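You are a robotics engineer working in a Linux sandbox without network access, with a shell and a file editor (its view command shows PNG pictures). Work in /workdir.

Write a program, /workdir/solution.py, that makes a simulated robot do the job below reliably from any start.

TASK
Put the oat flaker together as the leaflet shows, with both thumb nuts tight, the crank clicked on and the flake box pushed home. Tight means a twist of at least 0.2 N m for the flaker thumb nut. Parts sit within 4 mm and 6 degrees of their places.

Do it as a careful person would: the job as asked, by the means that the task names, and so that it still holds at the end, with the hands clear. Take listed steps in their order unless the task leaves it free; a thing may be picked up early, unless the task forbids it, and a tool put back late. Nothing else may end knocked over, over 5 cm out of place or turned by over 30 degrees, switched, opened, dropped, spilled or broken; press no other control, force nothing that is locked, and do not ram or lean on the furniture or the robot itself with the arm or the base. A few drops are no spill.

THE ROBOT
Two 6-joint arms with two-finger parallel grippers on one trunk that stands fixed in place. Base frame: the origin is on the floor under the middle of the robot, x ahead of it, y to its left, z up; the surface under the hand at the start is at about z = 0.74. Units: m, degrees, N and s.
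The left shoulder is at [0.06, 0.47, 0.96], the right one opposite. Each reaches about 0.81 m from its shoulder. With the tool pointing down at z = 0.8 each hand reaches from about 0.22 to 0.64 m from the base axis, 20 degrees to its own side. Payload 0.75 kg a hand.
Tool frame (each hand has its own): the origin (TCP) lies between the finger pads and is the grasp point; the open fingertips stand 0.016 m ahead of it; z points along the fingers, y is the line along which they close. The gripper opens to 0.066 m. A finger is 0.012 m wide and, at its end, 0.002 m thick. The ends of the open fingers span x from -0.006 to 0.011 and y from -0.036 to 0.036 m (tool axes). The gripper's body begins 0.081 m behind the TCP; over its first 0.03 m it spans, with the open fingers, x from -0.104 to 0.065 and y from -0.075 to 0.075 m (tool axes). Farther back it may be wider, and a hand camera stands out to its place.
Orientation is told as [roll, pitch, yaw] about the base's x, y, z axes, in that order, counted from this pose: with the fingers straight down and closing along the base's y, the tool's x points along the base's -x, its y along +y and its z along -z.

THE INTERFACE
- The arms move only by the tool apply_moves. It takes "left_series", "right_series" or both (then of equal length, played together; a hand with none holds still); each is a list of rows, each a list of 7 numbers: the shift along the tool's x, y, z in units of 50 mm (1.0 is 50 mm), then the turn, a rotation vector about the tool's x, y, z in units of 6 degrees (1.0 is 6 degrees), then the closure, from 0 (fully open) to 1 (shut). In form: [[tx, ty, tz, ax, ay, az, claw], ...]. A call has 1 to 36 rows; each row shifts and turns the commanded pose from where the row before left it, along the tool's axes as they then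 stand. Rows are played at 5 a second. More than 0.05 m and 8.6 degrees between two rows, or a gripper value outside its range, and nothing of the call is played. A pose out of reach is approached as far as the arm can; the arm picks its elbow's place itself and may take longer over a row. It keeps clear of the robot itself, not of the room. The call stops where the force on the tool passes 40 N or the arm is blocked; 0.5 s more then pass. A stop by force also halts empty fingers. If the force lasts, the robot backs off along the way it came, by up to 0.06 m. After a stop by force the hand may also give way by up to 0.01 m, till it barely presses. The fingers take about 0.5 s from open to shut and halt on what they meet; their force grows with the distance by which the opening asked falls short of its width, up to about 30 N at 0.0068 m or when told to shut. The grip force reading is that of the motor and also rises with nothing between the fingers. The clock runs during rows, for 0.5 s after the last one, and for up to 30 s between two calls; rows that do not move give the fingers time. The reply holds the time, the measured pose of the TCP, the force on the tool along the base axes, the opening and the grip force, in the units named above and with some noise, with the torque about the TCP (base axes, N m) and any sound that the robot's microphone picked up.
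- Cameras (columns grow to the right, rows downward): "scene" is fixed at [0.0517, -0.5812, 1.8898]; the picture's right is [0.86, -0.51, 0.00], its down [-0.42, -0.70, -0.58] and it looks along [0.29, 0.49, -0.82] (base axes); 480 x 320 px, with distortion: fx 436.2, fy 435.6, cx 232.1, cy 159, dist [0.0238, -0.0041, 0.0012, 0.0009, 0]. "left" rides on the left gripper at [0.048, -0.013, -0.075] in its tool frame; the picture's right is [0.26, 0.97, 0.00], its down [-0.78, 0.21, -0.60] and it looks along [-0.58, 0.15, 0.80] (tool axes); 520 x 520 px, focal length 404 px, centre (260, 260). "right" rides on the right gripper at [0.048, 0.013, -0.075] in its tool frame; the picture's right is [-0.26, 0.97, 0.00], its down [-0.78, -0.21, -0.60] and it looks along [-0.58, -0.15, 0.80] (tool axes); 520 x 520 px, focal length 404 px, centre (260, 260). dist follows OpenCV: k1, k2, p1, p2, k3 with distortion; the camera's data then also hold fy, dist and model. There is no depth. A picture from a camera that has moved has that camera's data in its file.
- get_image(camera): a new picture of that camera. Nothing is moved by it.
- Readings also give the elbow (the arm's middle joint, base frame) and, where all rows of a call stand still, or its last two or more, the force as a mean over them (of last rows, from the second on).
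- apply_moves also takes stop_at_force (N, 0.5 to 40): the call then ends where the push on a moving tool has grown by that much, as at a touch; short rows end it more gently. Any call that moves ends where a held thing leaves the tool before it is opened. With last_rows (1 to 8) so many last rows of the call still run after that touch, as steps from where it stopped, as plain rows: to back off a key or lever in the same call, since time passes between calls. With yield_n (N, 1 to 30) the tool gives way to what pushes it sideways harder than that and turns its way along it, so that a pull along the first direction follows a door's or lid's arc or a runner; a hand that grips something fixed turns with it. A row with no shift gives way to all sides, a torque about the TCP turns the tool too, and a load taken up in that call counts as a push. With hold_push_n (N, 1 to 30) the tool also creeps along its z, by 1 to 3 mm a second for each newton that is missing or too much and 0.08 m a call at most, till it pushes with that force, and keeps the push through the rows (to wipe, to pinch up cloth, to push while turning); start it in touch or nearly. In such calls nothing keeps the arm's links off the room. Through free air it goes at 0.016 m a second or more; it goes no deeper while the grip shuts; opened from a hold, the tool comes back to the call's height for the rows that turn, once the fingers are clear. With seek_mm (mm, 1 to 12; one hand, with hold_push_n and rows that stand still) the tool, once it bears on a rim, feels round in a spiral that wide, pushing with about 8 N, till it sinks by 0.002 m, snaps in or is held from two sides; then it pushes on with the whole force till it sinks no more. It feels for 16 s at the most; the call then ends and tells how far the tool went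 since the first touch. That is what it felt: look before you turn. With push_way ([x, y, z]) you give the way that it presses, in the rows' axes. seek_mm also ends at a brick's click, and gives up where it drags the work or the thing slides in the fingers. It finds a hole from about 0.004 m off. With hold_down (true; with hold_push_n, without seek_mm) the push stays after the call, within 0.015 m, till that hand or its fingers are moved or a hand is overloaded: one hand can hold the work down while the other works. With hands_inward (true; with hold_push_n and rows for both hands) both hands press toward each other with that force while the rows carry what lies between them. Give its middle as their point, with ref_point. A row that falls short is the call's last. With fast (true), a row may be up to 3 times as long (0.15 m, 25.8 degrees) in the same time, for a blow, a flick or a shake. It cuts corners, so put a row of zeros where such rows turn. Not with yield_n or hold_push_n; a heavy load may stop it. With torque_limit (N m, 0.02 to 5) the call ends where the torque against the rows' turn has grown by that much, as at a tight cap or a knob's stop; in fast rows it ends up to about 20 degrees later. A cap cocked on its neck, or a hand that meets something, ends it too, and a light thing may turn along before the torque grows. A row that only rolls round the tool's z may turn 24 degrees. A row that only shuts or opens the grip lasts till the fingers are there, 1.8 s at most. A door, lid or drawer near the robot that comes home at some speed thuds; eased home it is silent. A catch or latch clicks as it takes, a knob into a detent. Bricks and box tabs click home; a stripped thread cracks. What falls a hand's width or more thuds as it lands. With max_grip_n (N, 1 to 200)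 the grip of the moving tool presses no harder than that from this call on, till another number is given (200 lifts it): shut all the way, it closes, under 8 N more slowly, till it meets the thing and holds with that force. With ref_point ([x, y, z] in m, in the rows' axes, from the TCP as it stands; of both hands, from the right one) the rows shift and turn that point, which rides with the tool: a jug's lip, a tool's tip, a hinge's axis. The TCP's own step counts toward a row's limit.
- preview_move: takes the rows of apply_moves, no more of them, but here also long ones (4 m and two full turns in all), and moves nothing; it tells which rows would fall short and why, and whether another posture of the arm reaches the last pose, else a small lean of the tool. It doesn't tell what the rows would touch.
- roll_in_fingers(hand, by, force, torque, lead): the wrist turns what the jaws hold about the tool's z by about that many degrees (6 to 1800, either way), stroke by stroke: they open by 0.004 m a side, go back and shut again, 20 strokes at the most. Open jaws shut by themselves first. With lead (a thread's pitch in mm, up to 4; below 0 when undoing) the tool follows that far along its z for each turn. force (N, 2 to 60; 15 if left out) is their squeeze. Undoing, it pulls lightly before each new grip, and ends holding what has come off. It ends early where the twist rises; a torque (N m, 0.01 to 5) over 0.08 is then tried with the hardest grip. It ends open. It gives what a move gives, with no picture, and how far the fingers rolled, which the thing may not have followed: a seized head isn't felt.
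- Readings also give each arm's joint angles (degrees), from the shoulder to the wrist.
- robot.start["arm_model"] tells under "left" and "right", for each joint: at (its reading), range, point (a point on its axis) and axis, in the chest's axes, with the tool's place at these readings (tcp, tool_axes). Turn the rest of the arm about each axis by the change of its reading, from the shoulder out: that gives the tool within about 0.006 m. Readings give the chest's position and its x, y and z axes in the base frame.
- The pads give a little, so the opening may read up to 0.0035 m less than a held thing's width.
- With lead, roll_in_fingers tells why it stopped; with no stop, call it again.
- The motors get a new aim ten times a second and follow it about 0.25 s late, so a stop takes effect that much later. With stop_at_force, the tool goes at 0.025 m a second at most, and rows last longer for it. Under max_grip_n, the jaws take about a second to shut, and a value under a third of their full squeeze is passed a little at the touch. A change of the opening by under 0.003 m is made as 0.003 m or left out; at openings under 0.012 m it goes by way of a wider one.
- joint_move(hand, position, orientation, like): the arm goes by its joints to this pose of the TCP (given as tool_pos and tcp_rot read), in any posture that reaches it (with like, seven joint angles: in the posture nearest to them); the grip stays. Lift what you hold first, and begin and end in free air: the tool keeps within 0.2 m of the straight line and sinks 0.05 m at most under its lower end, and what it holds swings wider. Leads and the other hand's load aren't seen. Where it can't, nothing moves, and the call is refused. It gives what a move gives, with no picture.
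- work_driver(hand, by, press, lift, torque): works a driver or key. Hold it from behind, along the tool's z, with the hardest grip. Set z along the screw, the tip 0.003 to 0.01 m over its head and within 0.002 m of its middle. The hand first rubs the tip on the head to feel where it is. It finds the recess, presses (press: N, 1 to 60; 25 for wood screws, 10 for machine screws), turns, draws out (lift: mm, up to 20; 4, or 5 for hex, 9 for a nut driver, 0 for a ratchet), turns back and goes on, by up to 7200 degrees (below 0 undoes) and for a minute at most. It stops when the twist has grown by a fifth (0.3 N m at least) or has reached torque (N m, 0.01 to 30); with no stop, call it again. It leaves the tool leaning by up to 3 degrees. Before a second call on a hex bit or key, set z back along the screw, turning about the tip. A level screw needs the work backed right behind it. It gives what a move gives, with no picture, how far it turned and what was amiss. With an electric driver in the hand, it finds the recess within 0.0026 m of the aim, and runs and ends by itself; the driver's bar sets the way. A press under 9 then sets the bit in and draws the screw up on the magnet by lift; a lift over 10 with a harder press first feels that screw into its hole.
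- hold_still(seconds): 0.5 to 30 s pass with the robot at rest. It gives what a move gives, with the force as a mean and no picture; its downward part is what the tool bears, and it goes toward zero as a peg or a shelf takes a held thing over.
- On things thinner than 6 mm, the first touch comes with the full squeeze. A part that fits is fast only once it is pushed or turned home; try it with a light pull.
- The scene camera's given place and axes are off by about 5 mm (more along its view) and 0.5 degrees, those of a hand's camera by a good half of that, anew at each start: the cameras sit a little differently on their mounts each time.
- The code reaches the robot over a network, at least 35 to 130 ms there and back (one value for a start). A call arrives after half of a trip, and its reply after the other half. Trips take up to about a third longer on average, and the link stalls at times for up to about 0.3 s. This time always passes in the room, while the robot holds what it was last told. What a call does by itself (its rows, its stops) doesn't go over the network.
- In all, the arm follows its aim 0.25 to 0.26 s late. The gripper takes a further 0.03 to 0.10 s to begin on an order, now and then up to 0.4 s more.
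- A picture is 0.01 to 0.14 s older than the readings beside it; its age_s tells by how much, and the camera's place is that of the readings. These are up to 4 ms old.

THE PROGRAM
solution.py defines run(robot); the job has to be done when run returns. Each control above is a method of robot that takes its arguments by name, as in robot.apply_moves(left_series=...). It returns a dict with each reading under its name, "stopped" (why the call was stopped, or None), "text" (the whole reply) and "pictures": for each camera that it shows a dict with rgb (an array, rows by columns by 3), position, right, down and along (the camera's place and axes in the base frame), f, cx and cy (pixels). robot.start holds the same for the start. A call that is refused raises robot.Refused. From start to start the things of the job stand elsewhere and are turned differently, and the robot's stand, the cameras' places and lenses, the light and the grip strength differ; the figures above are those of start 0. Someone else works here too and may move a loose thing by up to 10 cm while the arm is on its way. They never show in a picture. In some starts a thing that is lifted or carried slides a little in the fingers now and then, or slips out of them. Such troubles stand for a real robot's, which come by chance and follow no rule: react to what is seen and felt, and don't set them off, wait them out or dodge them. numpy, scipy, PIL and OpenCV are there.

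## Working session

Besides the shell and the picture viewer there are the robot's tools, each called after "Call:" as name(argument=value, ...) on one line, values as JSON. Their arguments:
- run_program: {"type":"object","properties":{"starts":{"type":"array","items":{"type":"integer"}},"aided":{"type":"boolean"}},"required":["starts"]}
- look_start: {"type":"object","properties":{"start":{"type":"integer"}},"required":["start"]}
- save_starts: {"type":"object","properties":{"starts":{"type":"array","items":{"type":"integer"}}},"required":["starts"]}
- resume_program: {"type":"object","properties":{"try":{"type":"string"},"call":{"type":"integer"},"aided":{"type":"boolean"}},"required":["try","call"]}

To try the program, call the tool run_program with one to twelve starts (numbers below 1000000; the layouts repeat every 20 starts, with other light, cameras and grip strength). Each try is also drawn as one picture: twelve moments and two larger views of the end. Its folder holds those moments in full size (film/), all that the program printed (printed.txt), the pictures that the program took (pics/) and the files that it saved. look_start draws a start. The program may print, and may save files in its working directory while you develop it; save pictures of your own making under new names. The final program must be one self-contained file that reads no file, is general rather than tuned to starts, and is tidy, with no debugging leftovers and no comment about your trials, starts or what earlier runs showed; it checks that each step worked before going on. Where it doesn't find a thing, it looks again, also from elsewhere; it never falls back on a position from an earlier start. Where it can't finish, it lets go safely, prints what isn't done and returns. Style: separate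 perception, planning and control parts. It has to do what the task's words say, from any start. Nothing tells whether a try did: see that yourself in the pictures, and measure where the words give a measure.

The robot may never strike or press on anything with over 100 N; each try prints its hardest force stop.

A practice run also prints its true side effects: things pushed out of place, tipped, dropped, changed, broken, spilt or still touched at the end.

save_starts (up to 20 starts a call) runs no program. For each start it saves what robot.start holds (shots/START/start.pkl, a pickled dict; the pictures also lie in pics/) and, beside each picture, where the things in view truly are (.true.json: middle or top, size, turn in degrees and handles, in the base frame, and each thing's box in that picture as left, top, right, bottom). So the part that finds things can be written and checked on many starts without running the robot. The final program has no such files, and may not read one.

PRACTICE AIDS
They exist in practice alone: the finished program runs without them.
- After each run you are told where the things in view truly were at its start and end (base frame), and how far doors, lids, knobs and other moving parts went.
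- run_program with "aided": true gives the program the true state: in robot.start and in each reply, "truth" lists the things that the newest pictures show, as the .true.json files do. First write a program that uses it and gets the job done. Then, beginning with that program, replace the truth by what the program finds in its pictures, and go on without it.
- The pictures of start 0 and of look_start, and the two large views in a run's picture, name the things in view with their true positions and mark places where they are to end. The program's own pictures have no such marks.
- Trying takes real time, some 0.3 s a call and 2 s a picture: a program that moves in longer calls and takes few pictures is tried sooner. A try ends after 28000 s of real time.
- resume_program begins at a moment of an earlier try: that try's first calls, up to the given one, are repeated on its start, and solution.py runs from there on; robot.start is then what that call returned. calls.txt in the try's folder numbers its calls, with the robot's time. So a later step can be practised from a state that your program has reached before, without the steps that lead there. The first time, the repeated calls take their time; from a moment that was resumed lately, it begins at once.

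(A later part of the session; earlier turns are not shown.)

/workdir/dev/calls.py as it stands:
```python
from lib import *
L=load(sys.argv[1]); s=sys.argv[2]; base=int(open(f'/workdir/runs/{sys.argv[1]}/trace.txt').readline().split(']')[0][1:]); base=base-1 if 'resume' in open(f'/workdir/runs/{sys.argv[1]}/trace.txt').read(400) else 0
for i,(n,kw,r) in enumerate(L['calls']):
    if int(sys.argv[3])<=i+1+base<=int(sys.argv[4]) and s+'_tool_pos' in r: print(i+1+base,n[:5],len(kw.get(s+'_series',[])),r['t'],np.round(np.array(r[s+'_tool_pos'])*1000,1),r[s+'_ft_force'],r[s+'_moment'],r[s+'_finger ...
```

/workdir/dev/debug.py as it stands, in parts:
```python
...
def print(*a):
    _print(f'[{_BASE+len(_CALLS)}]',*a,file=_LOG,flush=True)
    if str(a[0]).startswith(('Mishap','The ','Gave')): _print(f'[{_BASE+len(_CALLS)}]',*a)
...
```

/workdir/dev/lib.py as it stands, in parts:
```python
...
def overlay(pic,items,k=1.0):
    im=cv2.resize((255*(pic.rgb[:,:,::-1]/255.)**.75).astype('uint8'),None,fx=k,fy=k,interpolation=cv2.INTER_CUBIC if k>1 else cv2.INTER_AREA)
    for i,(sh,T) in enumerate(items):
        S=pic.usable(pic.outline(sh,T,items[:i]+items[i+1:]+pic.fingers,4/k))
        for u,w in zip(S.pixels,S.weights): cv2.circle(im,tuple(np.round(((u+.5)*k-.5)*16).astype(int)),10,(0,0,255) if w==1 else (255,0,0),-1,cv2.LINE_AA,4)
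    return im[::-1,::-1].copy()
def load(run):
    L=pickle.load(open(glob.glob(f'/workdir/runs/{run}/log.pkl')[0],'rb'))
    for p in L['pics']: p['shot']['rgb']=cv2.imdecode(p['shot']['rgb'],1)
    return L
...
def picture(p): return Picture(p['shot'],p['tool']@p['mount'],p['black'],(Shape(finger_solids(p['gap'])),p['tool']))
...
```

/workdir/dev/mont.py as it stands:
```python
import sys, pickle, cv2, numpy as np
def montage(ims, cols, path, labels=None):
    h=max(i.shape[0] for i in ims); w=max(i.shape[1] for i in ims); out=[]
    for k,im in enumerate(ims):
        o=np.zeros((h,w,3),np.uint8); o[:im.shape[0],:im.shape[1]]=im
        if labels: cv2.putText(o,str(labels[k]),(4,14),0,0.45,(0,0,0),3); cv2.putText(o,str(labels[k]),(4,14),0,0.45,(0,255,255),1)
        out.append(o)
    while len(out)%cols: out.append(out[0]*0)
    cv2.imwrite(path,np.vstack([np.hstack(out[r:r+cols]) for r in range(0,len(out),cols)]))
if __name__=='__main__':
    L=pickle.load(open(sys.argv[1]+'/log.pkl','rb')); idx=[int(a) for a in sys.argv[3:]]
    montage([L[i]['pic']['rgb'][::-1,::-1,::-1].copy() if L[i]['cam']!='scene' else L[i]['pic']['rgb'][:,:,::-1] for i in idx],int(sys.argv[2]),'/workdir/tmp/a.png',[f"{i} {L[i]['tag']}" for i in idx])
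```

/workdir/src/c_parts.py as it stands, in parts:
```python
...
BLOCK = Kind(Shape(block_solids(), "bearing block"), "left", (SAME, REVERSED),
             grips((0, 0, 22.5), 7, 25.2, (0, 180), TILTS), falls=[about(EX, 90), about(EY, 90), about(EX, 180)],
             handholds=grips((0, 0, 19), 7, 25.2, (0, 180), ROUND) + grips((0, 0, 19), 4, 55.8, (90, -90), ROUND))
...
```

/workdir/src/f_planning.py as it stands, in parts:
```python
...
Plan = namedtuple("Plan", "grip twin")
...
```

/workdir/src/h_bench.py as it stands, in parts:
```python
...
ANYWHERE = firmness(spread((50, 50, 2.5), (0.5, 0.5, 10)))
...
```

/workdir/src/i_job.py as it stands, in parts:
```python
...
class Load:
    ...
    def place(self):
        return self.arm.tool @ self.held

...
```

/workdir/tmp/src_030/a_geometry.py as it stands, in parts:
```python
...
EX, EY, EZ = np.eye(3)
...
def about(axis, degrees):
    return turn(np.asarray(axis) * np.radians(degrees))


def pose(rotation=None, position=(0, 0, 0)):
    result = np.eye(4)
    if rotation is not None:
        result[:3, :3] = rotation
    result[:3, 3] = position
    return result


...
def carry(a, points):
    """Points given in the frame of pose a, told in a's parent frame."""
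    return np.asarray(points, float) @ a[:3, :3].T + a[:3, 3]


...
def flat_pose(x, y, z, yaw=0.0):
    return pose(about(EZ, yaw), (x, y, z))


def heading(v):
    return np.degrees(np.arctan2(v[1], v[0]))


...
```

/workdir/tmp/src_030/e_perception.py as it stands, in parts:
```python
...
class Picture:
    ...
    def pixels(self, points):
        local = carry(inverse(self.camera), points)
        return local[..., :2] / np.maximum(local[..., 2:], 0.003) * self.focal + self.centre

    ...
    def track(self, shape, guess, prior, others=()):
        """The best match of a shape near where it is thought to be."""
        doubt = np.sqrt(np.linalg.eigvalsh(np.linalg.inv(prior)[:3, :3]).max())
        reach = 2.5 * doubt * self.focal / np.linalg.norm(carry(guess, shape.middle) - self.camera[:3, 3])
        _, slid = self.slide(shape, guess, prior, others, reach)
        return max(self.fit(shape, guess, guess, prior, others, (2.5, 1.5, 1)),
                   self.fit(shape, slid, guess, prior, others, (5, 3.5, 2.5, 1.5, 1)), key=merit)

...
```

```bash
cd /workdir && cat dev/debug.py dev/lib.py tr.sh dev/ov.py; ls runs/031_start35
```

```text
# ---- development only ----
import pickle, os, time, traceback
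np.set_printoptions(precision=2,suppress=True,linewidth=220)
_LOG=open('trace.txt','w'); _PICS=[]; _CALLS=[]; _print=print; _JOB=[]
def print(*a):
    _print(f'[{_BASE+len(_CALLS)}]',*a,file=_LOG,flush=True)
    if str(a[0]).startswith(('Mishap','The ','Gave')): _print(f'[{_BASE+len(_CALLS)}]',*a)
class _Rec:
    def __init__(s,r): s._r=r; s.start=r.start; s.Refused=r.Refused
    def __getattr__(s,name):
        def call(**kw):
            try: r=getattr(s._r,name)(**kw)
            except s.Refused as e: print('REFUSED',name,e); raise
            _CALLS.append((name,kw,{k:v for k,v in r.items() if k!='pictures'}))
            extra=[l for l in r.get('text','').split('\n') if l and not l.startswith(('t:','left_','right_','chest','left joints','right joints','stops so far'))]
            if extra and name!='get_image': print('  >>',name,' / '.join(extra)[:400])
            return r
        return call
def _overlay(pic,items):
    im=(255*(pic.rgb[:,:,::-1]/255.)**.75).astype('uint8').copy()
    for i,(sh,T,oth) in enumerate(items):
        S=pic.usable(pic.outline(sh,T,[*oth,*pic.fingers],5))
        for u in S.pixels: cv2.circle(im,tuple(np.round(u*16).astype(int)),10,[(0,0,255),(255,0,0),(0,255,0),(255,0,255)][i%4],-1,cv2.LINE_AA,4)
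    return im[::-1,::-1]
def _name(shape):
    return getattr(shape,'name',None) or f'shape{len(shape.solids)}'
_look=Arm.look
def _dlook(self):
    p=_look(self); p.n=len(_PICS); p.items=[]
    _PICS.append(dict(shot=p.shot,side=self.side,joints=self.joints,tool=self.tool,gap=self.gap,mount=self.eye.mount,black=self.eye.black,offsets=self.chain.offsets,shoulder=self.chain.shoulder,call=_BASE+len(_CALLS),truth=_CALLS[-1][2].get('truth'),fits=[]))
    return p
Arm.look=_dlook
def _note(pic,kind,shape,guess,prior,others,s):
    if not hasattr(pic,'n'): return
    _PICS[pic.n]['fits'].append(dict(kind=kind,name=_name(shape),recipe=shape.recipe,guess=guess,prior=prior,others=[(o.recipe,T) for o,T in others],result=tuple(s) if s else None))
    if not s: print(f'  pic{pic.n} {kind} {_name(shape)} none'); return
    d=difference(s.place,guess)/spread(1,1) if kind=='track' else ''
    print(f'  pic{pic.n} {kind} {_name(shape)} q{s.quality:.2f} s{s.support:.0f} at',np.round(s.place[:3,3]*1000,1),f'{heading(s.place[:,0]):.1f}',np.round(d,1) if kind=='track' else '')
    pic.items.append((shape,s.place,others)); os.makedirs('ov',exist_ok=True); cv2.imwrite(f'ov/{pic.n}.jpg',_overlay(pic,pic.items))
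_track=Picture.track; _search=Picture.search
def _dtrack(self,shape,guess,prior,others=()):
    s=_track(self,shape,guess,prior,others); _note(self,'track',shape,guess,prior,others,s); return s
def _dsearch(self,shape,lies,prior,allowed,others=()):
    r=_search(self,shape,lies,prior,allowed,others); _note(self,'search',shape,lies,prior,others,r[0] if r else None); return r
Picture.track=_dtrack; Picture.search=_dsearch
import io
_RESUME=None; _BASE=0
def _consts():
    d={k:v for k,v in globals().items() if isinstance(v,(Shape,Kind)) or (isinstance(v,type) and v.__module__==Shape.__module__)}
    d.update({f'{k}.shape':v.shape for k,v in list(d.items()) if isinstance(v,Kind)}); d.update({f'step{i}':s for i,s in enumerate(LEAFLET)})
    return d
def _save(obj,tag):
    ids={id(v):k for k,v in _consts().items()}
    class P(pickle.Pickler):
        def persistent_id(s,o): return 'robot' if isinstance(o,_Rec) else ids.get(id(o))
    with open(f'ck_{_BASE+len(_CALLS)}.pkl','wb') as f: P(f).dump(obj)
    print('CHECKPOINT',tag)
def _restore(data,robot):
    c=_consts(); c['robot']=robot
    class U(pickle.Unpickler):
        def persistent_load(s,k): return c[k]
    return U(io.BytesIO(data)).load()
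_fit=Job.fit; _pick=Job.pick; _PENDING=[]
def _dfit(self,step,*a):
    if not _PENDING and not a[0]: _save((self,None),'fit '+step.kind.shape.name)
    return _fit(self,step,*a)
def _dpick(self,step,*a):
    if _PENDING: return _PENDING.pop()
    load=_pick(self,step,*a); _save((self,load),'holding'); return load
Job.fit=_dfit; Job.pick=_dpick
_run0=run
def _run(robot):
    if not _RESUME: return _run0(robot)
    job,load=_restore(_RESUME,robot)
    if load: _PENDING.append(load)
    for o,d in [(job,dict(robot=robot,load=load,rest=None,part_at_frame=False)),(job.bench,dict(stand=1,dropped=set()))]+[(a,dict(heard_snap=False)) for a in job.arms]:
        for k,v in d.items(): o.__dict__.setdefault(k,v)
    r=robot.hold_still(seconds=0.5)
    for a in job.arms:
        old=a.tool; a.note(r); print('resume drift',difference(a.tool,old)/spread(1,1),a.gap)
    if 'experiment' in globals(): return experiment(job,load)
    Job.__init__=lambda s,r: s.__dict__.update(job.__dict__)
    def rest(self):
        for step in LEAFLET[len(self.bench.fitted):]: self.persist(lambda again: self.fit(step, again))
    Job.assemble=rest
    _run0(robot)
def run(robot):
    t=time.time()
    try: _run(_Rec(robot))
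    except Exception: print(traceback.format_exc()); _print(traceback.format_exc().splitlines()[-1])
    finally:
        _print(f'real {time.time()-t:.0f}s cpu {time.process_time():.0f}s pics {len(_PICS)}')
        for p in _PICS: p['shot']={**p['shot'],'rgb':cv2.imencode('.png',p['shot']['rgb'])[1]}
        pickle.dump(dict(start=robot.start,pics=_PICS,calls=_CALLS),open('log.pkl','wb'))
import os; os.environ['OPENBLAS_NUM_THREADS']='1'
import sys,pickle,json,time,glob
for _f in sorted(glob.glob('/workdir/src/*.py')): exec(compile(open(_f).read(),_f,'exec'))
from mont import montage
np.set_printoptions(precision=2,suppress=True,linewidth=200)
def overlay(pic,items,k=1.0):
    im=cv2.resize((255*(pic.rgb[:,:,::-1]/255.)**.75).astype('uint8'),None,fx=k,fy=k,interpolation=cv2.INTER_CUBIC if k>1 else cv2.INTER_AREA)
    for i,(sh,T) in enumerate(items):
        S=pic.usable(pic.outline(sh,T,items[:i]+items[i+1:]+pic.fingers,4/k))
        for u,w in zip(S.pixels,S.weights): cv2.circle(im,tuple(np.round(((u+.5)*k-.5)*16).astype(int)),10,(0,0,255) if w==1 else (255,0,0),-1,cv2.LINE_AA,4)
    return im[::-1,::-1].copy()
def load(run):
    L=pickle.load(open(glob.glob(f'/workdir/runs/{run}/log.pkl')[0],'rb'))
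    for p in L['pics']: p['shot']['rgb']=cv2.imdecode(p['shot']['rgb'],1)
    return L
def read_tool(r,s): return pose(Rotation.from_euler("xyz", r[s+"_tcp_rot"], degrees=True).as_matrix() @ TOOL_DOWN,r[s+'_tool_pos'])
def picture(p): return Picture(p['shot'],p['tool']@p['mount'],p['black'],(Shape(finger_solids(p['gap'])),p['tool']))
def commanded(L,s):
    C=None
    for i,(n,kw,r) in enumerate(L['calls']):
        if n=='joint_move' and kw['hand']==s: C=pose(Rotation.from_euler("xyz",kw['orientation'],degrees=True).as_matrix()@TOOL_DOWN,kw['position'])
        elif n=='apply_moves' and s+'_series' in kw and C is not None:
            for row in kw[s+'_series']: C=C@pose(turn(np.radians(row[3:6])*6),np.array(row[:3])*.05)
        else: continue
        yield i+1,C,r
        if r['stopped']: C=read_tool(r,s)
def fits(run,name,kind='track'):
    L=load(run)
    for n,p in enumerate(L['pics']):
        for f in p['fits']:
            if f['name']==name and f['kind']==kind and f['result'] and f['result'][3]>0: yield n,p,f,[(Shape(r),T) for r,T in f['others']]
#!/bin/bash
# tr.sh RUN from to [grep-v pattern]
grep "^\[" /workdir/runs/$1/trace.txt | awk -F'[][]' -v a=$2 -v b=$3 '$2>=a && $2<=b' | grep -v "search${4:+\|$4}" | tr -s ' ' | sed 's/\[ /[/g; s/ \]/]/g' | cut -c1-${W:-200}
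import sys,cv2,glob
from mont import montage
run=glob.glob('/workdir/runs/'+sys.argv[1])[0]; idx=sys.argv[2:]
k=520 if len(idx)<=6 else 390
montage([cv2.resize(cv2.imread(f'{run}/ov/{i}.jpg'),(k,k),interpolation=cv2.INTER_AREA) for i in idx],min(len(idx),3 if k==520 else 4),'/workdir/tmp/a.jpg',idx)
calls.txt
ck_100.pkl
ck_125.pkl
ck_144.pkl
ck_171.pkl
ck_216.pkl
ck_240.pkl
ck_76.pkl
film
film.png
log.pkl
ov
pics
printed.txt
solution.py
trace.txt
```

```bash
cd /workdir/dev && python ov.py 031_start35 58 59 60 61 70 71 && W=200 ../tr.sh 031_start35 204 216; grep search ../runs/031_start35/trace.txt | grep "bearing" | sed -n 1,30p | cut -c1-110
```

```text
[204] pic60 track bearing block q0.68 s164 at [342.5 371.3 744.6] -179.7 [-0. -0.4 -0.1 -0.3 -0.3 0.1]
[213] at grip [0.35 -2.49 1.34 -0.03 -0.15 -0.47]
[216] pic61 track bearing block q0.64 s158 at [342.8 373.1 794.1] -179.3 [-0.1 -0.2 -0.4 -0.5 -0. 0.1]
[216] held [1.15 0.19 -0.82 -0.68 0.57 -0.1] gap 0.0242
[216] CHECKPOINT holding
[176]   pic52 search bearing block q0.62 s31 at [334.6 341.5 744. ] 0.8 
[178]   pic53 search bearing block q0.78 s68 at [335.  342.  744.2] 0.4 
[196]   pic57 search bearing block q0.59 s39 at [341.7 371.5 744.2] 0.3 
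[198]   pic58 search bearing block q0.73 s52 at [341.7 371.6 744.1] -179.8 
[245]   pic70 search bearing block q0.25 s16 at [335.6 403.9 743.8] -175.9 
[247]   pic71 search bearing block q0.32 s19 at [400.9 475.  744.9] 89.9 
[249]   pic72 search bearing block q0.25 s18 at [419.8 465.7 743.2] 90.0 
[251]   pic73 search bearing block q0.35 s9 at [318.8 413.6 744.1] 90.4 
[253]   pic74 search bearing block q0.31 s14 at [336. 401. 745.] -176.9 
[255]   pic75 search bearing block q0.94 s16 at [385.2 483.6 744. ] 90.1 
[257]   pic76 search bearing block q0.33 s25 at [334.9 411.7 744.6] 3.7 
[259]   pic77 search bearing block q0.17 s10 at [676.  179.7 743.3] -1.9 
[261]   pic78 search bearing block q0.88 s17 at [485.  -14.5 744. ] 0.6 
[263]   pic79 search bearing block q0.00 s0 at [473.4 -41.9 744. ] 6.0 
[265]   pic80 search bearing block q0.34 s9 at [ 346.8 -139.9  744.2] 87.2 
[268]   pic81 search bearing block q0.17 s11 at [ 345.3 -134.5  743.7] 72.9 
[270]   pic82 search bearing block none
[272]   pic83 search bearing block q0.51 s14 at [ 341.6 -140.1  744.1] 80.6 
[274]   pic84 search bearing block q0.30 s22 at [ 347.5 -134.8  744.2] 80.1 
[276]   pic85 search bearing block q0.26 s5 at [ 750.7 -658.5  744.2] 66.7 
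[278]   pic86 search bearing block q0.18 s4 at [ 754.7 -662.9  744. ] 120.4 
[280]   pic87 search bearing block q0.21 s9 at [ 725.9 -644.   744.2] 60.0 
[282]   pic88 search bearing block q0.30 s21 at [327.4 412.  743.9] 3.4 
[284]   pic89 search bearing block q0.25 s14 at [340.5 411.2 743.5] 10.2 
[286]   pic90 search bearing block q0.33 s9 at [401.3 441.6 744. ] 83.7 
[288]   pic91 search bearing block q0.26 s10 at [ 345.5 -153.6  744. ] 85.1 
[290]   pic92 search bearing block q0.15 s8 at [673.4 159.4 744.4] 152.3 
[292]   pic93 search bearing block q0.41 s23 at [476.9 498.1 743.5] 179.7 
[294]   pic94 search bearing block q0.21 s13 at [665.3 157.5 743.5] 146.1 
[296]   pic95 search bearing block q0.00 s0 at [408.3 -97.6 743.9] 6.0 
```

View /workdir/tmp/a.jpg

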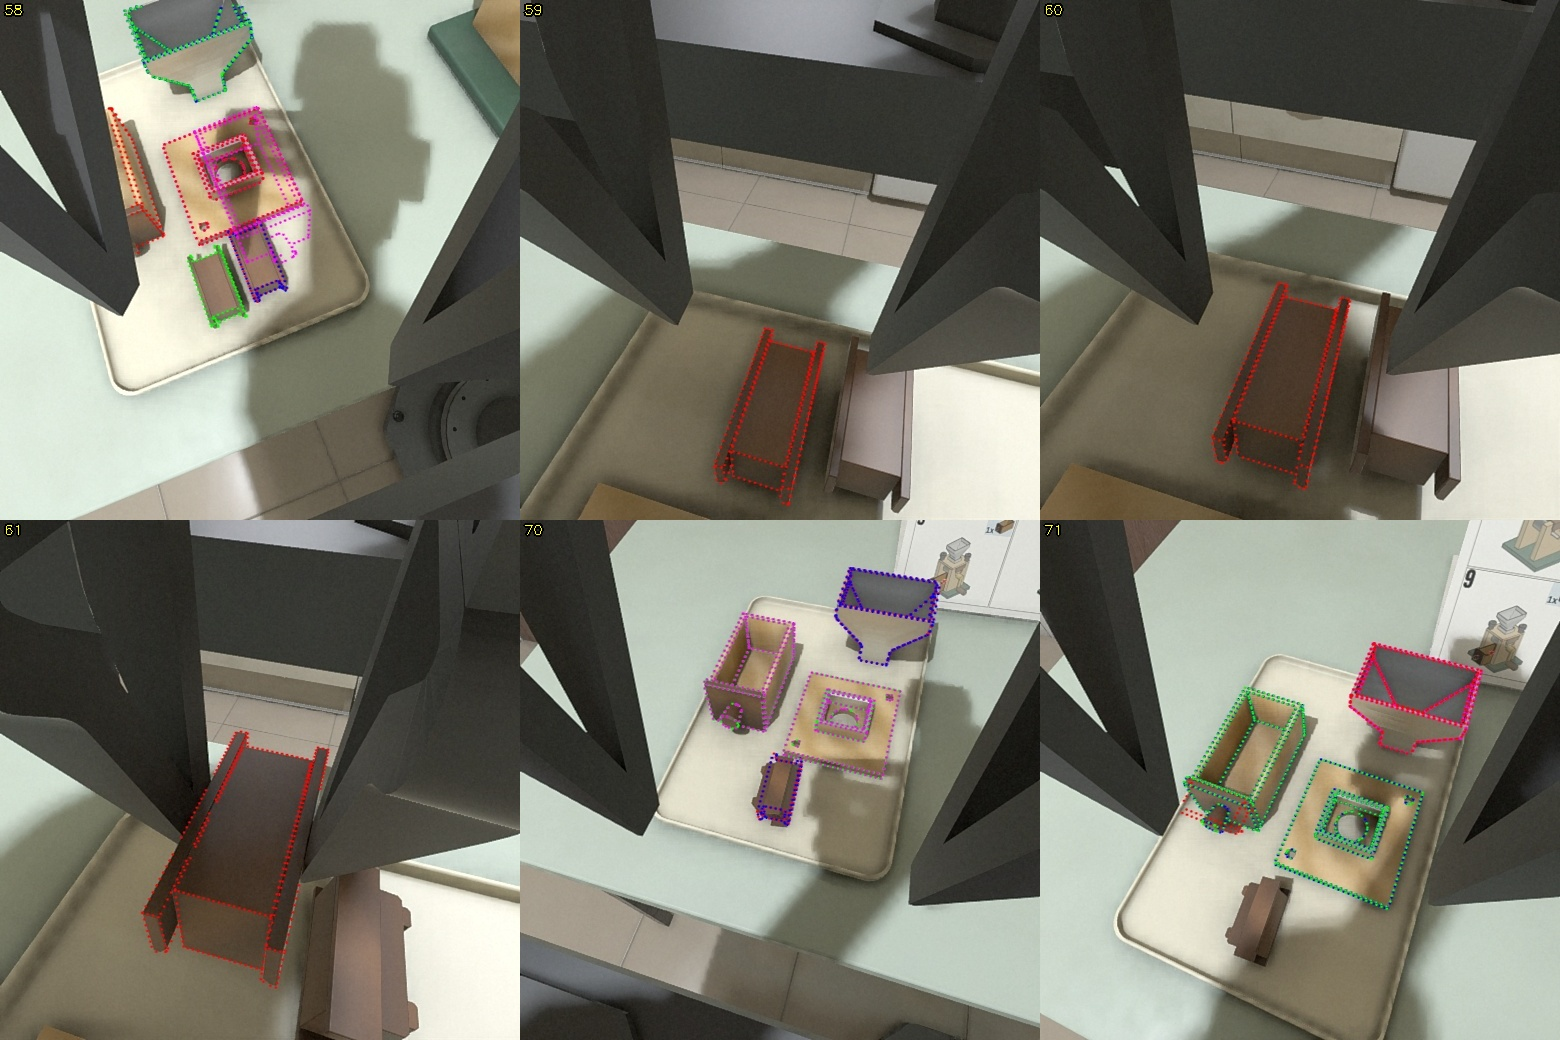

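```bash
cd /workdir/dev && grep -n "Mishap" ../runs/031_start35/trace.txt; grep "search bearing" ../runs/031_start35/trace.txt | awk -F'[][]' '$2>310 && $2<345' | cut -c1-110 | head -50; grep "loose" ../runs/031_start35/trace.txt | grep bearing | tail -12
```

```text
181:[184] Mishap: the bearing block is no longer where it was.
499:[311] Mishap: the bearing block was not found.
886:[394] Mishap: the bearing block was not found.
1274:[477] Mishap: the bearing block was not found.
1667:[559] Mishap: the bearing block was not found.
2044:[639] Mishap: the left camera cannot be brought to look at [ 0.6  -0.8   0.76].
2449:[721] Mishap: the bearing block was not found.
[311]   pic102 search bearing block q0.17 s8 at [ 725.1 -642.1  744.2] 61.7 
[318]   pic104 search bearing block q0.31 s14 at [335.9 401.2 744.5] -177.4 
[318]   pic104 search bearing block q0.49 s17 at [333.5 422.8 757.4] 7.4 
[318]   pic104 search bearing block q0.21 s17 at [350.6 384.6 772. ] -14.4 
[318]   pic104 search bearing block q0.36 s23 at [335.8 406.9 772.7] -177.5 
[320]   pic105 search bearing block q0.33 s25 at [407.9 466.4 744.2] 90.5 
[320]   pic105 search bearing block q0.33 s26 at [429.2 466.7 756.6] -90.9 
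[320]   pic105 search bearing block q0.19 s12 at [335.3 394.6 771. ] 24.6 
[320]   pic105 search bearing block q0.22 s23 at [414.  467.1 772.3] 87.8 
[322]   pic106 search bearing block q0.33 s14 at [401.  489.8 744.6] 87.7 
[322]   pic106 search bearing block q0.46 s52 at [335.4 420.6 757.2] 3.5 
[322]   pic106 search bearing block q0.25 s15 at [337.4 404.4 772.4] -68.7 
[322]   pic106 search bearing block q0.29 s8 at [717.2 737.5 772.7] 1.0 
[324]   pic107 search bearing block q0.30 s22 at [407.8 466.2 744.2] 89.9 
[324]   pic107 search bearing block q0.38 s27 at [335.1 427.2 755.5] 3.9 
[324]   pic107 search bearing block q0.34 s37 at [408.5 470.4 771.6] 60.2 
[324]   pic107 search bearing block q0.22 s22 at [413.9 467.1 772.5] 87.6 
[326]   pic108 search bearing block q0.31 s12 at [332.8 400.7 744. ] 3.4 
[326]   pic108 search bearing block q0.58 s17 at [334.5 423.1 757. ] 3.4 
[326]   pic108 search bearing block q0.28 s24 at [666.2 162.4 771.8] -93.5 
[326]   pic108 search bearing block q0.32 s13 at [335.5 407.3 772.7] 2.7 
[328]   pic109 search bearing block q0.32 s24 at [407.6 466.3 744.4] 90.1 
[328]   pic109 search bearing block q0.36 s24 at [334.8 427.1 755.5] 3.9 
[328]   pic109 search bearing block q0.19 s13 at [397.1 482.3 772.2] 145.7 
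[328]   pic109 search bearing block q0.22 s22 at [413.8 467.3 772.4] 87.7 
[330]   pic110 search bearing block q0.13 s8 at [675.4 173.5 744.1] 152.0 
[330]   pic110 search bearing block q0.31 s36 at [682.7 163.6 756.4] -178.1 
[330]   pic110 search bearing block q0.15 s9 at [664.  162.6 771.8] -3.7 
[330]   pic110 search bearing block q0.13 s12 at [676.  179.8 772. ] 0.4 
[333]   pic111 search bearing block q0.96 s17 at [385.4 482.1 744. ] 90.0 
[333]   pic111 search bearing block q0.32 s14 at [415.2 366.5 756.6] 90.6 
[333]   pic111 search bearing block q0.19 s3 at [398.9 499.4 772. ] 13.1 
[333]   pic111 search bearing block q0.67 s16 at [381.6 488.  772.3] 89.9 
[335]   pic112 search bearing block q0.33 s25 at [335.4 412.1 744.5] -176.7 
[335]   pic112 search bearing block q0.31 s26 at [334.3 425.8 755.5] 5.1 
[335]   pic112 search bearing block q0.20 s14 at [335.7 411.9 771.8] -27.2 
[335]   pic112 search bearing block q0.21 s23 at [335.3 408.3 771.9] 2.5 
[337]   pic113 search bearing block q0.00 s0 at [487.3 -10.6 744. ] 174.0 
[337]   pic113 search bearing block q0.00 s0 at [489.5   3.1 756.6] -6.0 
[337]   pic113 search bearing block q0.00 s0 at [469.8  -8.1 771.9] 18.0 
[337]   pic113 search bearing block q0.00 s0 at [494.2 -14.4 772.5] 6.0 
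[339]   pic114 search bearing block q0.25 s17 at [419.4 465.7 743.3] 89.8 
[339]   pic114 search bearing block q0.24 s13 at [589.3 755.7 756.5] 0.5 
[339]   pic114 search bearing block q0.23 s14 at [392.9 459.5 771.9] 3.5 
[339]   pic114 search bearing block q0.19 s13 at [583.8 739.9 772.3] -179.7 
[341]   pic115 search bearing block q0.48 s14 at [ 341.7 -139.6  744.1] 80.3 
[341]   pic115 search bearing block q0.56 s37 at [ 325.3 -135.6  756.6] 81.0 
[341]   pic115 search bearing block q0.46 s9 at [ 327.7 -124.8  772. ] -137.5 
[341]   pic115 search bearing block q0.44 s13 at [ 341.9 -138.   772.6] 81.4 
[343]   pic116 search bearing block q0.30 s22 at [ 347.2 -134.7  744.1] 80.1 
[198] loose [('cover', [430, 365, 743]), ('hopper', [537, 354, 742]), ('bearing block', [342, 372, 744]), ('bearing block', [334, 407, 744])]
[322] loose [('cover', [430, 368, 744]), ('flake box', [455, 466, 745]), ('hopper', [537, 356, 741]), ('bearing block', [335, 421, 757])]
[371] loose [('hopper', [534, 357, 744]), ('bearing block', [470, 460, 757])]
[405] loose [('cover', [430, 368, 744]), ('flake box', [455, 466, 745]), ('hopper', [537, 356, 741]), ('bearing block', [335, 421, 757])]
[454] loose [('hopper', [534, 357, 744]), ('bearing block', [471, 460, 757]), ('bearing block', [472, 498, 744])]
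[488] loose [('cover', [430, 368, 744]), ('flake box', [455, 466, 745]), ('hopper', [537, 356, 741]), ('bearing block', [335, 421, 757])]
[536] loose [('hopper', [534, 357, 744]), ('bearing block', [471, 459, 757])]
[570] loose [('cover', [430, 368, 743]), ('flake box', [455, 466, 744]), ('hopper', [538, 356, 740]), ('bearing block', [335, 421, 757])]
[619] loose [('hopper', [534, 357, 744]), ('bearing block', [472, 460, 757])]
[639] loose [('bearing block', [604, -803, 745])]
[684] loose [('cover', [430, 368, 744]), ('flake box', [454, 466, 745]), ('hopper', [536, 356, 742]), ('bearing block', [335, 421, 757])]
[715] loose [('hopper', [534, 357, 744]), ('bearing block', [476, 460, 757])]
```

```bash
cd /workdir/dev && cat > t15.py <<'E'
from lib import *
L=load('031_start35')
ims=[]
for n in (104,105,106,107,112,108):
    p=L['pics'][n]; pic=picture(p)
    guess=flat_pose(.335,.421,.757,3.5)@pose(about(EX,90))
    s=pic.track(BLOCK.shape,guess,ANYWHERE*10)
    print(n,s.quality,s.support,s.place[:3,3]*1000,heading(s.place[:,0]))
    c=pic.pixels(carry(s.place,BLOCK.shape.middle))
    k=4
    for items in ([(BLOCK.shape,s.place)],[]):
        im=overlay(pic,items,k)[::-1,::-1]
        x,y=(c*k).astype(int); im=np.pad(im,((300,300),(300,300),(0,0)))
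        ims.append(cv2.resize(im[y+40:y+560,x+40:x+560][::-1,::-1],(390,390),interpolation=cv2.INTER_AREA))
montage(ims,4,'/workdir/tmp/a.jpg',[str(i) for i in range(len(ims))])
E
python t15.py
```

```text
104 0.48461787364039743 16.835624930267407 [333.91 423.15 757.08] 5.854510873339245
105 0.3645524791856337 25.416598848822378 [334.45 426.94 756.86] 4.315503381769609
106 0.46017744892863865 52.165715610550485 [335.41 420.69 757.05] 3.523195363448731
107 0.3790211745749258 25.66731394221397 [334.69 427.14 756.86] 4.082074575758718
112 0.3019092640203779 25.59888649628784 [334.38 425.89 756.9 ] 4.400554706901181
108 0.5683879651695358 16.301366841062286 [334.5  423.02 757.02] 3.582163688071923
```

View /workdir/tmp/a.jpg

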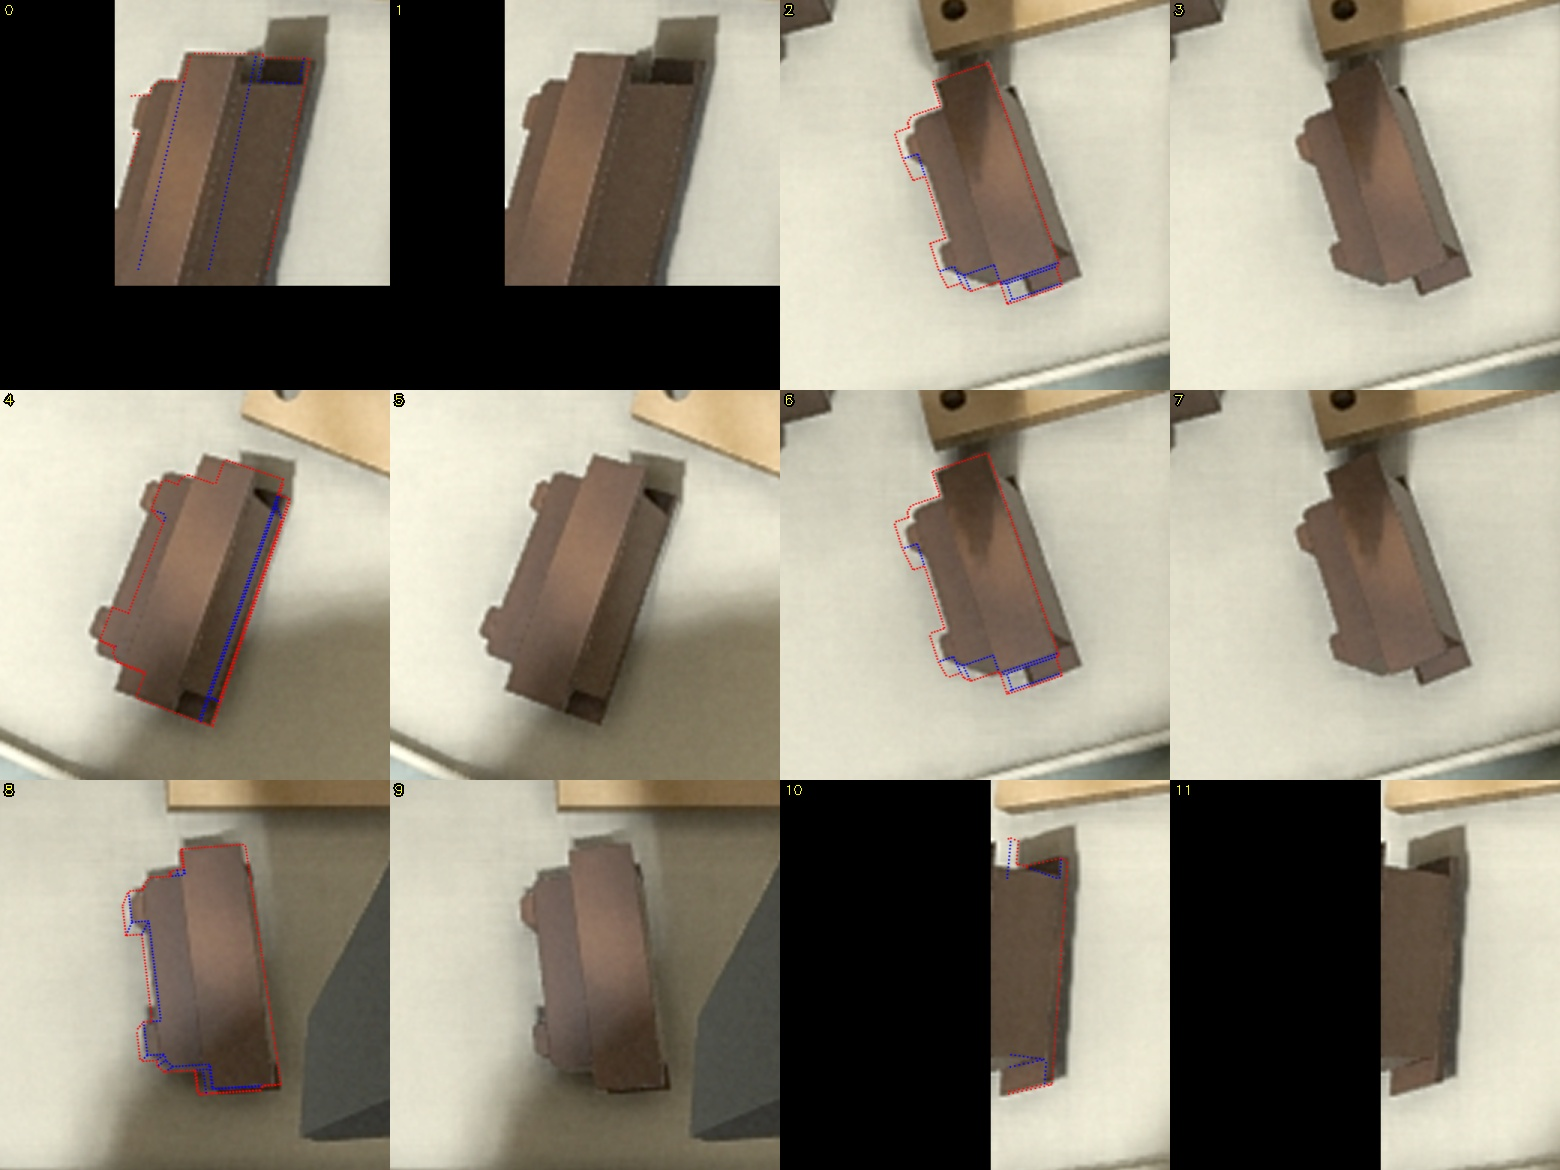

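```bash
cd /workdir; grep -n "Mishap\|CHECKPOINT" runs/031_start37/trace.txt | cut -c1-100; cat dev/t12.py
```

```text
24:[86] CHECKPOINT fit short roller
83:[111] CHECKPOINT holding
121:[138] CHECKPOINT fit long roller
137:[159] CHECKPOINT holding
175:[187] CHECKPOINT fit bearing block
195:[212] CHECKPOINT holding
232:[238] CHECKPOINT fit bearing block
257:[265] CHECKPOINT holding
295:[291] CHECKPOINT fit cover
310:[311] CHECKPOINT holding
343:[336] CHECKPOINT fit thumb nut
357:[352] CHECKPOINT holding
417:[473] CHECKPOINT fit thumb nut
430:[490] CHECKPOINT holding
495:[616] CHECKPOINT fit hopper
546:[721] Mishap: no way to hold the hopper was found.
607:[831] Mishap: no way to hold the hopper was found.
662:[943] Mishap: no way to hold the hopper was found.
717:[1056] Mishap: no way to hold the hopper was found.
772:[1164] Mishap: no way to hold the hopper was found.
813:[1233] Mishap: a part slipped out of the left hand.
from t6 import *
import lib
rec=[]
lib.print=lambda *a: rec.append(a)
def lev(arm,tool):
    q=arm.chain.solve(tool); lk=arm.chain.links(q); return np.mean([np.linalg.norm((l[:3,3]-arm.chain.shoulder)[:2]) for l in (lk[2],lk[4],lk[6])])
def go(i,cases):
    row=[]
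    for n,fr in cases:
        A=dict(zip(('left','right'),arms(n))); P=parts(n); frame=flat_pose(fr[0],fr[1],.74,fr[2]); st=LEAFLET[i]; rec.clear()
        me=[p for p in P if p.kind is st.kind]
        if not me: row.append('-'); continue
        later={s.kind.shape for s in LEAFLET[i+1:]}
        p=plan_transfer(A[st.kind.side],st,me[0].place,[(FRAME,frame)]+[(p.kind.shape,p.place) for p in P if p is not me[0] and p.kind.shape in later],frame,[(s.kind.shape,frame@s.seat@(pose(about(EY,-90)) if s.kind is CRANK else SAME)) for s in LEAFLET[:i]])
        row.append(f"{rec[0][1]}{'*' if p and min(rec[1][-2:])<0 else ''}"+(f'/{lev(A["right"],me[0].place@p.grip.tool)*1000:.0f}/{lev(A["right"],frame@st.seat@p.twin@p.grip.tool)*1000:.0f}' if i<2 and p else ''))
    print(st.kind.shape.name,' '.join(row),flush=True)
ALL=[(n,(.425,.02,0)) for n in range(20)]
ODD=[(4,(x,y,a)) for x,y,a in ((.39,0,0),(.40,-.02,13),(.40,0.05,-10),(.425,.08,0),(.425,.12,0),(.425,0.05,-12),(.425,0.05,12))]
if __name__=='__main__': exec(sys.argv[1])
```

```bash
cd /workdir && W=170 ./tr.sh 031_start37 616 721 "cam\|held" | head -50; cat dev/t6.py; cd dev; time python t12.py "go(7,ALL)"
```

```text
[616] pic125 track flaker q0.53 s413 at [425. -4. 740.] 0.1 [5.3 -3.2 0.3 0.2 -0.9 1.7]
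[616] pic125 track thumb nut q0.70 s56 at [462.8 -42.4 872.4] -0.4 [0.8 -1. -1.1 -2.4 0.6 -0.5]
[616] pic126 track flaker q0.00 s0 at [419.7 -0.8 739.6] -1.6 [0. 0. 0. 0. 0. 0.]
[616] inspect thumb nut None [0.8 -1. -1.1 -2.3 0.5 -0.2] [0. 0. 0. 0. 0. 0.]
[616] CHECKPOINT fit hopper
[620] pic127 track hopper q0.55 s140 at [663.3 369.3 742.9] 80.4 [-0.4 -1.1 3.5 -0. 0. -0.]
[620] pic127 track flake box q0.59 s114 at [601.8 491. 745.5] -10.1 [2.1 -0.9 1.7 -0.3 0.1 0.1]
[620] loose [('hopper', [663, 369, 744]), ('flake box', [602, 491, 745])]
[620] cheapest 300
[620] cheapest 21
[624] pic128 track hopper q0.79 s220 at [661.8 370.2 744.5] 80.3 [-1. 0.9 0.5 -0.4 0.1 -0.1]
[626] pic129 track hopper q0.72 s207 at [662. 370.6 744.3] 80.2 [0.2 0.4 -0.2 0. 0. -0.1]
[632] at grip [0.57 -0.46 0.4 0.01 -0.01 -0.1]
[635] pic130 track hopper q0.60 s128 at [658.7 370.1 779.9] 80.1 [0.5 0.7 -0.3 0.4 -0.3 -0.2]
[645] pic131 track hopper q0.59 s148 at [664.8 369.6 743.4] 90.3 [1.9 0.2 0.2 -0.1 0.1 0.3]
[645] pic131 track flake box q0.59 s109 at [601.5 490.9 745.1] -10.2 [-0.2 -0. -0.4 -0.1 -0. -0.1]
[645] loose [('hopper', [665, 370, 743]), ('flake box', [602, 491, 744]), ('flake box', [606, 491, 743])]
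[645] cheapest 300
[645] cheapest 19
[649] pic132 track hopper q0.76 s220 at [663.5 370.6 744.3] 90.3 [-1.3 1. 0.9 -0.3 0.1 -0.1]
[651] pic133 track hopper q0.69 s203 at [664. 370.4 744.] 90.3 [0.5 -0.2 -0.3 -0. 0. 0.]
[660] at grip [-2.29 0.17 -3.55 0.41 0.26 0.15]
[663] pic134 track hopper q0.57 s115 at [660.5 375.2 782.5] 88.7 [-0.3 3.9 -3.2 3.6 -0.3 -1.6]
[673] pic135 track hopper q0.61 s152 at [668.6 370.4 743.7] 88.9 [3.8 0.7 0.5 -0.1 -0. -1.1]
[673] pic135 track flake box q0.58 s104 at [602.2 490.9 744.9] -10.2 [0.6 -0.3 0.4 -0.2 0.1 -0.]
[673] pic135 track flake box q0.49 s77 at [606.2 490.5 744.6] 169.8 [0.1 -0.7 1.1 -0.2 0.1 -0.1]
[673] loose [('hopper', [669, 370, 743]), ('flake box', [602, 491, 745])]
[673] cheapest 300
[673] cheapest 21
[677] pic136 track hopper q0.75 s210 at [666.3 372. 744.3] 88.8 [-2.5 1.7 0.9 -0.1 0.2 0.]
[679] pic137 track hopper q0.71 s180 at [667.4 371.9 743.5] 88.8 [1.1 -0.1 -0.9 -0.1 -0.3 -0.1]
[688] at grip [0.25 -0.71 -0.55 -0.21 -0.12 -0.]
[691] pic138 track hopper q0.55 s107 at [663.3 373.7 788.5] 89.7 [-1.3 0.9 0.2 0.6 0.1 0.7]
[701] pic139 track hopper q0.59 s147 at [673.3 369. 744.5] 90.4 [4.6 -1.4 1.4 -0.1 -0. 0.4]
[701] pic139 track flake box q0.61 s116 at [602.7 491. 745.8] -10.2 [0.5 -0.2 1.2 -0.2 -0.1 -0.1]
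[701] pic139 track flake box q0.46 s78 at [605.9 492.7 741.7] 169.9 [-0.2 1.6 -1.7 0.1 -0.2 0.]
[701] loose [('hopper', [673, 369, 744]), ('flake box', [603, 491, 746]), ('flake box', [606, 493, 742])]
[701] cheapest 300
[701] cheapest 21
[705] pic140 track hopper q0.72 s198 at [670.9 370.6 744.5] 90.4 [-2.5 1.7 0.1 -0.1 0.2 0.]
[707] pic141 track hopper q0.69 s177 at [671.7 370.7 743.6] 90.3 [0.8 0.1 -0.9 -0. -0.3 -0.1]
[711] at grip [-0.69 -0.58 0.32 0.12 0.2 -0.08]
[714] pic142 track hopper q0.54 s106 at [669.4 372.7 784.8] 90.9 [0.5 1.3 -0.3 1. -0.3 0.6]
[721] Mishap: no way to hold the hopper was found.
from lib import *
import re,ast
class FakeRobot: pass
def arms(n):
    r=FakeRobot(); r.start=pickle.load(open(f'/workdir/shots/{n}/start.pkl','rb')); return Arm(r,'left'),Arm(r,'right')
T={}
for l in open('/workdir/tmp/truth.txt'):
    if not l.startswith(' '): cur=l.strip()
    else:
        m=re.match(r'\s*(\d+) (\[.*?\]) (\[.*?\]) (\S+)',l)
        if m: T.setdefault((cur,int(m[1])),[]).append((np.array(ast.literal_eval(m[2])),float(m[4])))
def parts(n):
    out=[]
    for name,kind,dy in (('short-axle roller',SHORT_ROLLER,0),('long-axle roller',LONG_ROLLER,0),('bearing block',BLOCK,90),('flaker cover',COVER,90),('flaker thumb nut',NUT,0),('hopper',HOPPER,90),('crank',CRANK,0),('flake box',BOX,90)):
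        for p,yaw in T.get((name,n),[]):
            if kind.side=='right': yaw=T.get(('flaker fittings tray',n),[(0,-90)])[0][1]+90
            R=about(EZ,yaw+dy); out.append(Loose(kind,pose(R,p-R@kind.shape.middle),1))
    return out
if __name__=='__main__':
  for n,fr in ((15,(.43,.06,0)),(9,(.43,.0,-5)),(2,(.43,.02,4)),(10,(.435,0.03,8)))[:int(sys.argv[2])]:
    A=dict(zip(('left','right'),arms(n))); P=parts(n); frame=flat_pose(fr[0],fr[1],.74,fr[2])
    for i in eval(sys.argv[1]):
        t=time.time(); st=LEAFLET[i]
        try: plan_transfer(A[st.kind.side],st,P[i].place,[(FRAME,frame)]+[(p.kind.shape,p.place) for p in P[i+1:]],frame,[(s.kind.shape,frame@s.seat) for s in LEAFLET[:i]])
        except Trouble as e: print(e)
        if time.time()-t>3: print('   ',round(time.time()-t,1),'s')
hopper 32 31 32 31 31 31 31 31 32 90 31 56 31 32 33 31 31 300 31 31
real	0m1.430s
user	0m1.083s
sys	0m0.249s
```

```bash
cd /workdir
W=150 ./tr.sh 031_start29 594 640 "cam\|held" | head -40; cd dev; python calls.py 031_start29 left 600 607
```

```text
[597] pic125 track hopper q0.64 s128 at [622.6 163.2 740.7] 89.6 [0.3 0.2 -1.3 0.2 0.3 -0.5]
[597] pic125 track flake box q0.72 s119 at [540.7 273.4 744.3] -0.4 [0. -0.1 0.1 0. 0.1 0.]
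[597] loose [('hopper', [623, 163, 741]), ('flake box', [541, 273, 744])]
[597] cheapest 87
[597] plan hopper pick z [-0.01 -0.64 -0.77] x90 m3 put z [0.64 0.1 -0.77] x-171 m11 room [30.0, 30.0] 1 1
[601] pic126 track hopper q0.74 s234 at [619.4 163.4 744.6] 89.5 [-3.3 0.1 3.8 -0.8 -0. -0.1]
[603] pic127 track hopper q0.72 s272 at [619.1 163.9 744.3] 89.3 [-0.2 0.6 -0.2 0. 0.2 -0.2]
[606] Mishap: something is in the left hand's way.
[612] pic128 track flaker q0.64 s480 at [433.7 -7.3 737.9] 7.9 [0.5 -3.1 -1.3 -0. -0.4 -0.8]
[612] pic128 track flaker q0.64 s480 at [433.7 -7.3 737.9] 7.9 [0.5 -3.1 -1.3 -0. -0.4 -0.8]
[614] pic129 track hopper q0.67 s132 at [622.6 163.2 740.9] 90.0 [-0.1 -0. 0.2 0. 0.1 0.3]
[614] pic129 track flake box q0.73 s120 at [540.7 273.4 744.5] -0.4 [0. 0. 0.2 0. 0. 0.]
[614] loose [('hopper', [622, 163, 742]), ('flake box', [541, 273, 744])]
[614] cheapest 85
[614] plan hopper pick z [-0. -0.64 -0.77] x90 m4 put z [0.64 0.09 -0.77] x-172 m11 room [30.0, 30.0] 1 1
[618] pic130 track hopper q0.75 s205 at [619.2 163.4 744.5] 89.6 [-3. 0.3 2.7 -0.6 0.1 -0.2]
[620] pic131 track hopper q0.75 s269 at [619.1 164.1 744.5] 89.5 [-0.2 0.7 0. 0. 0.2 -0.2]
[632] at grip [2.38 -0.34 3.08 -0.07 -0.34 0.02]
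[635] pic132 track hopper q0.74 s320 at [620. 163.8 783.7] 89.1 [-1. 0.8 -0.7 0.2 0.6 -0.4]
[635] CHECKPOINT holding
600 apply 7 1090.7 [633.9 218.2 874.2] [0.8, -0.8, 0.1] [0.03, 0.05, -0.05] 0.0657 0.1
602 apply 8 1093.3 [631.7 196.7 852.2] [2.5, -1.5, 0.3] [0.08, 0.06, -0.02] 0.0657 0.0
604 apply 7 1095.7 [634.3 191.5 847.8] [-4.5, 2.0, 0.3] [-0.03, -0.07, 0.07] 0.0657 0.1
605 apply 2 1096.8 [630.  190.1 852.9] [-5.4, 1.3, 0.4] [-0.01, -0.06, 0.06] 0.0657 0.0
606 apply 2 1097.8 [632.2 190.2 854.1] [1.7, -0.8, 0.6] [-0.07, 0.05, -0.05] 0.0657 0.0
607 apply 1 1098.6 [632.1 190.2 853.7] [3.3, 0.0, 0.3] [-0.04, 0.08, -0.07] 0.0657 0.0
```

```bash
cd /workdir && W=150 ./tr.sh 031_start36 712 760 "cam\|held" | head -40; grep -h "cheapest" runs/031_*/trace.txt | awk '{print $3}' | sort -n | uniq -c | tail -22 | tr '\n' ';'
```

```text
[713] pic156 track flake box q0.64 s196 at [499.8 244.4 745.3] 5.6 [-0.1 0. 0.2 -0. 0.1 0.1]
[725] at grip [0.04 0.37 -0.12 0.23 0.23 0.33]
[727] Mishap: a part slipped out of the left hand.
[738] pic157 track flaker q0.52 s423 at [430.9 -21.5 738.5] -1.6 [-1.9 -2.2 -1.3 0.3 -0.3 -0.4]
[738] pic157 track flaker q0.52 s423 at [430.9 -21.5 738.5] -1.6 [-1.9 -2.2 -1.3 0.3 -0.3 -0.4]
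[740] pic158 track flake box q0.63 s112 at [495.8 242.2 746.1] 6.6 [8.1 -1.1 3.3 0.2 -0.5 0.6]
[740] loose [('flake box', [496, 242, 746])]
[742] pic159 track flake box q0.56 s104 at [496.6 241.9 747.] 6.3 [0.9 -0.3 0.7 -0.1 -0.4 -0.4]
[742] loose [('flake box', [497, 242, 747])]
[742] cheapest 24
[742] plan flake box pick z [0.65 0.07 -0.76] x-174 m21 put z [0.64 -0.02 -0.77] x178 m20 room [13.5, 5.5] 1 1
[746] pic160 track flake box q0.71 s185 at [498.2 244.6 745.] 6.6 [1.5 2.8 -2. 0. 0.1 0.3]
[748] pic161 track flake box q0.61 s184 at [498.3 244.7 745.1] 6.6 [0.2 0.1 0.1 -0.1 0.2 -0.]
[758] at grip [0.54 0.65 -0.13 0.22 0.15 0.56]
      1 40;      2 41;      1 44;      2 45;      1 51;      1 53;      1 54;      1 57;      1 58;      2 60;      1 65;      1 67;      1 74;      1 79;      1 85;      1 87;      3 89;      1 98;      1 99;      1 101;      1 214;     23 300;
```

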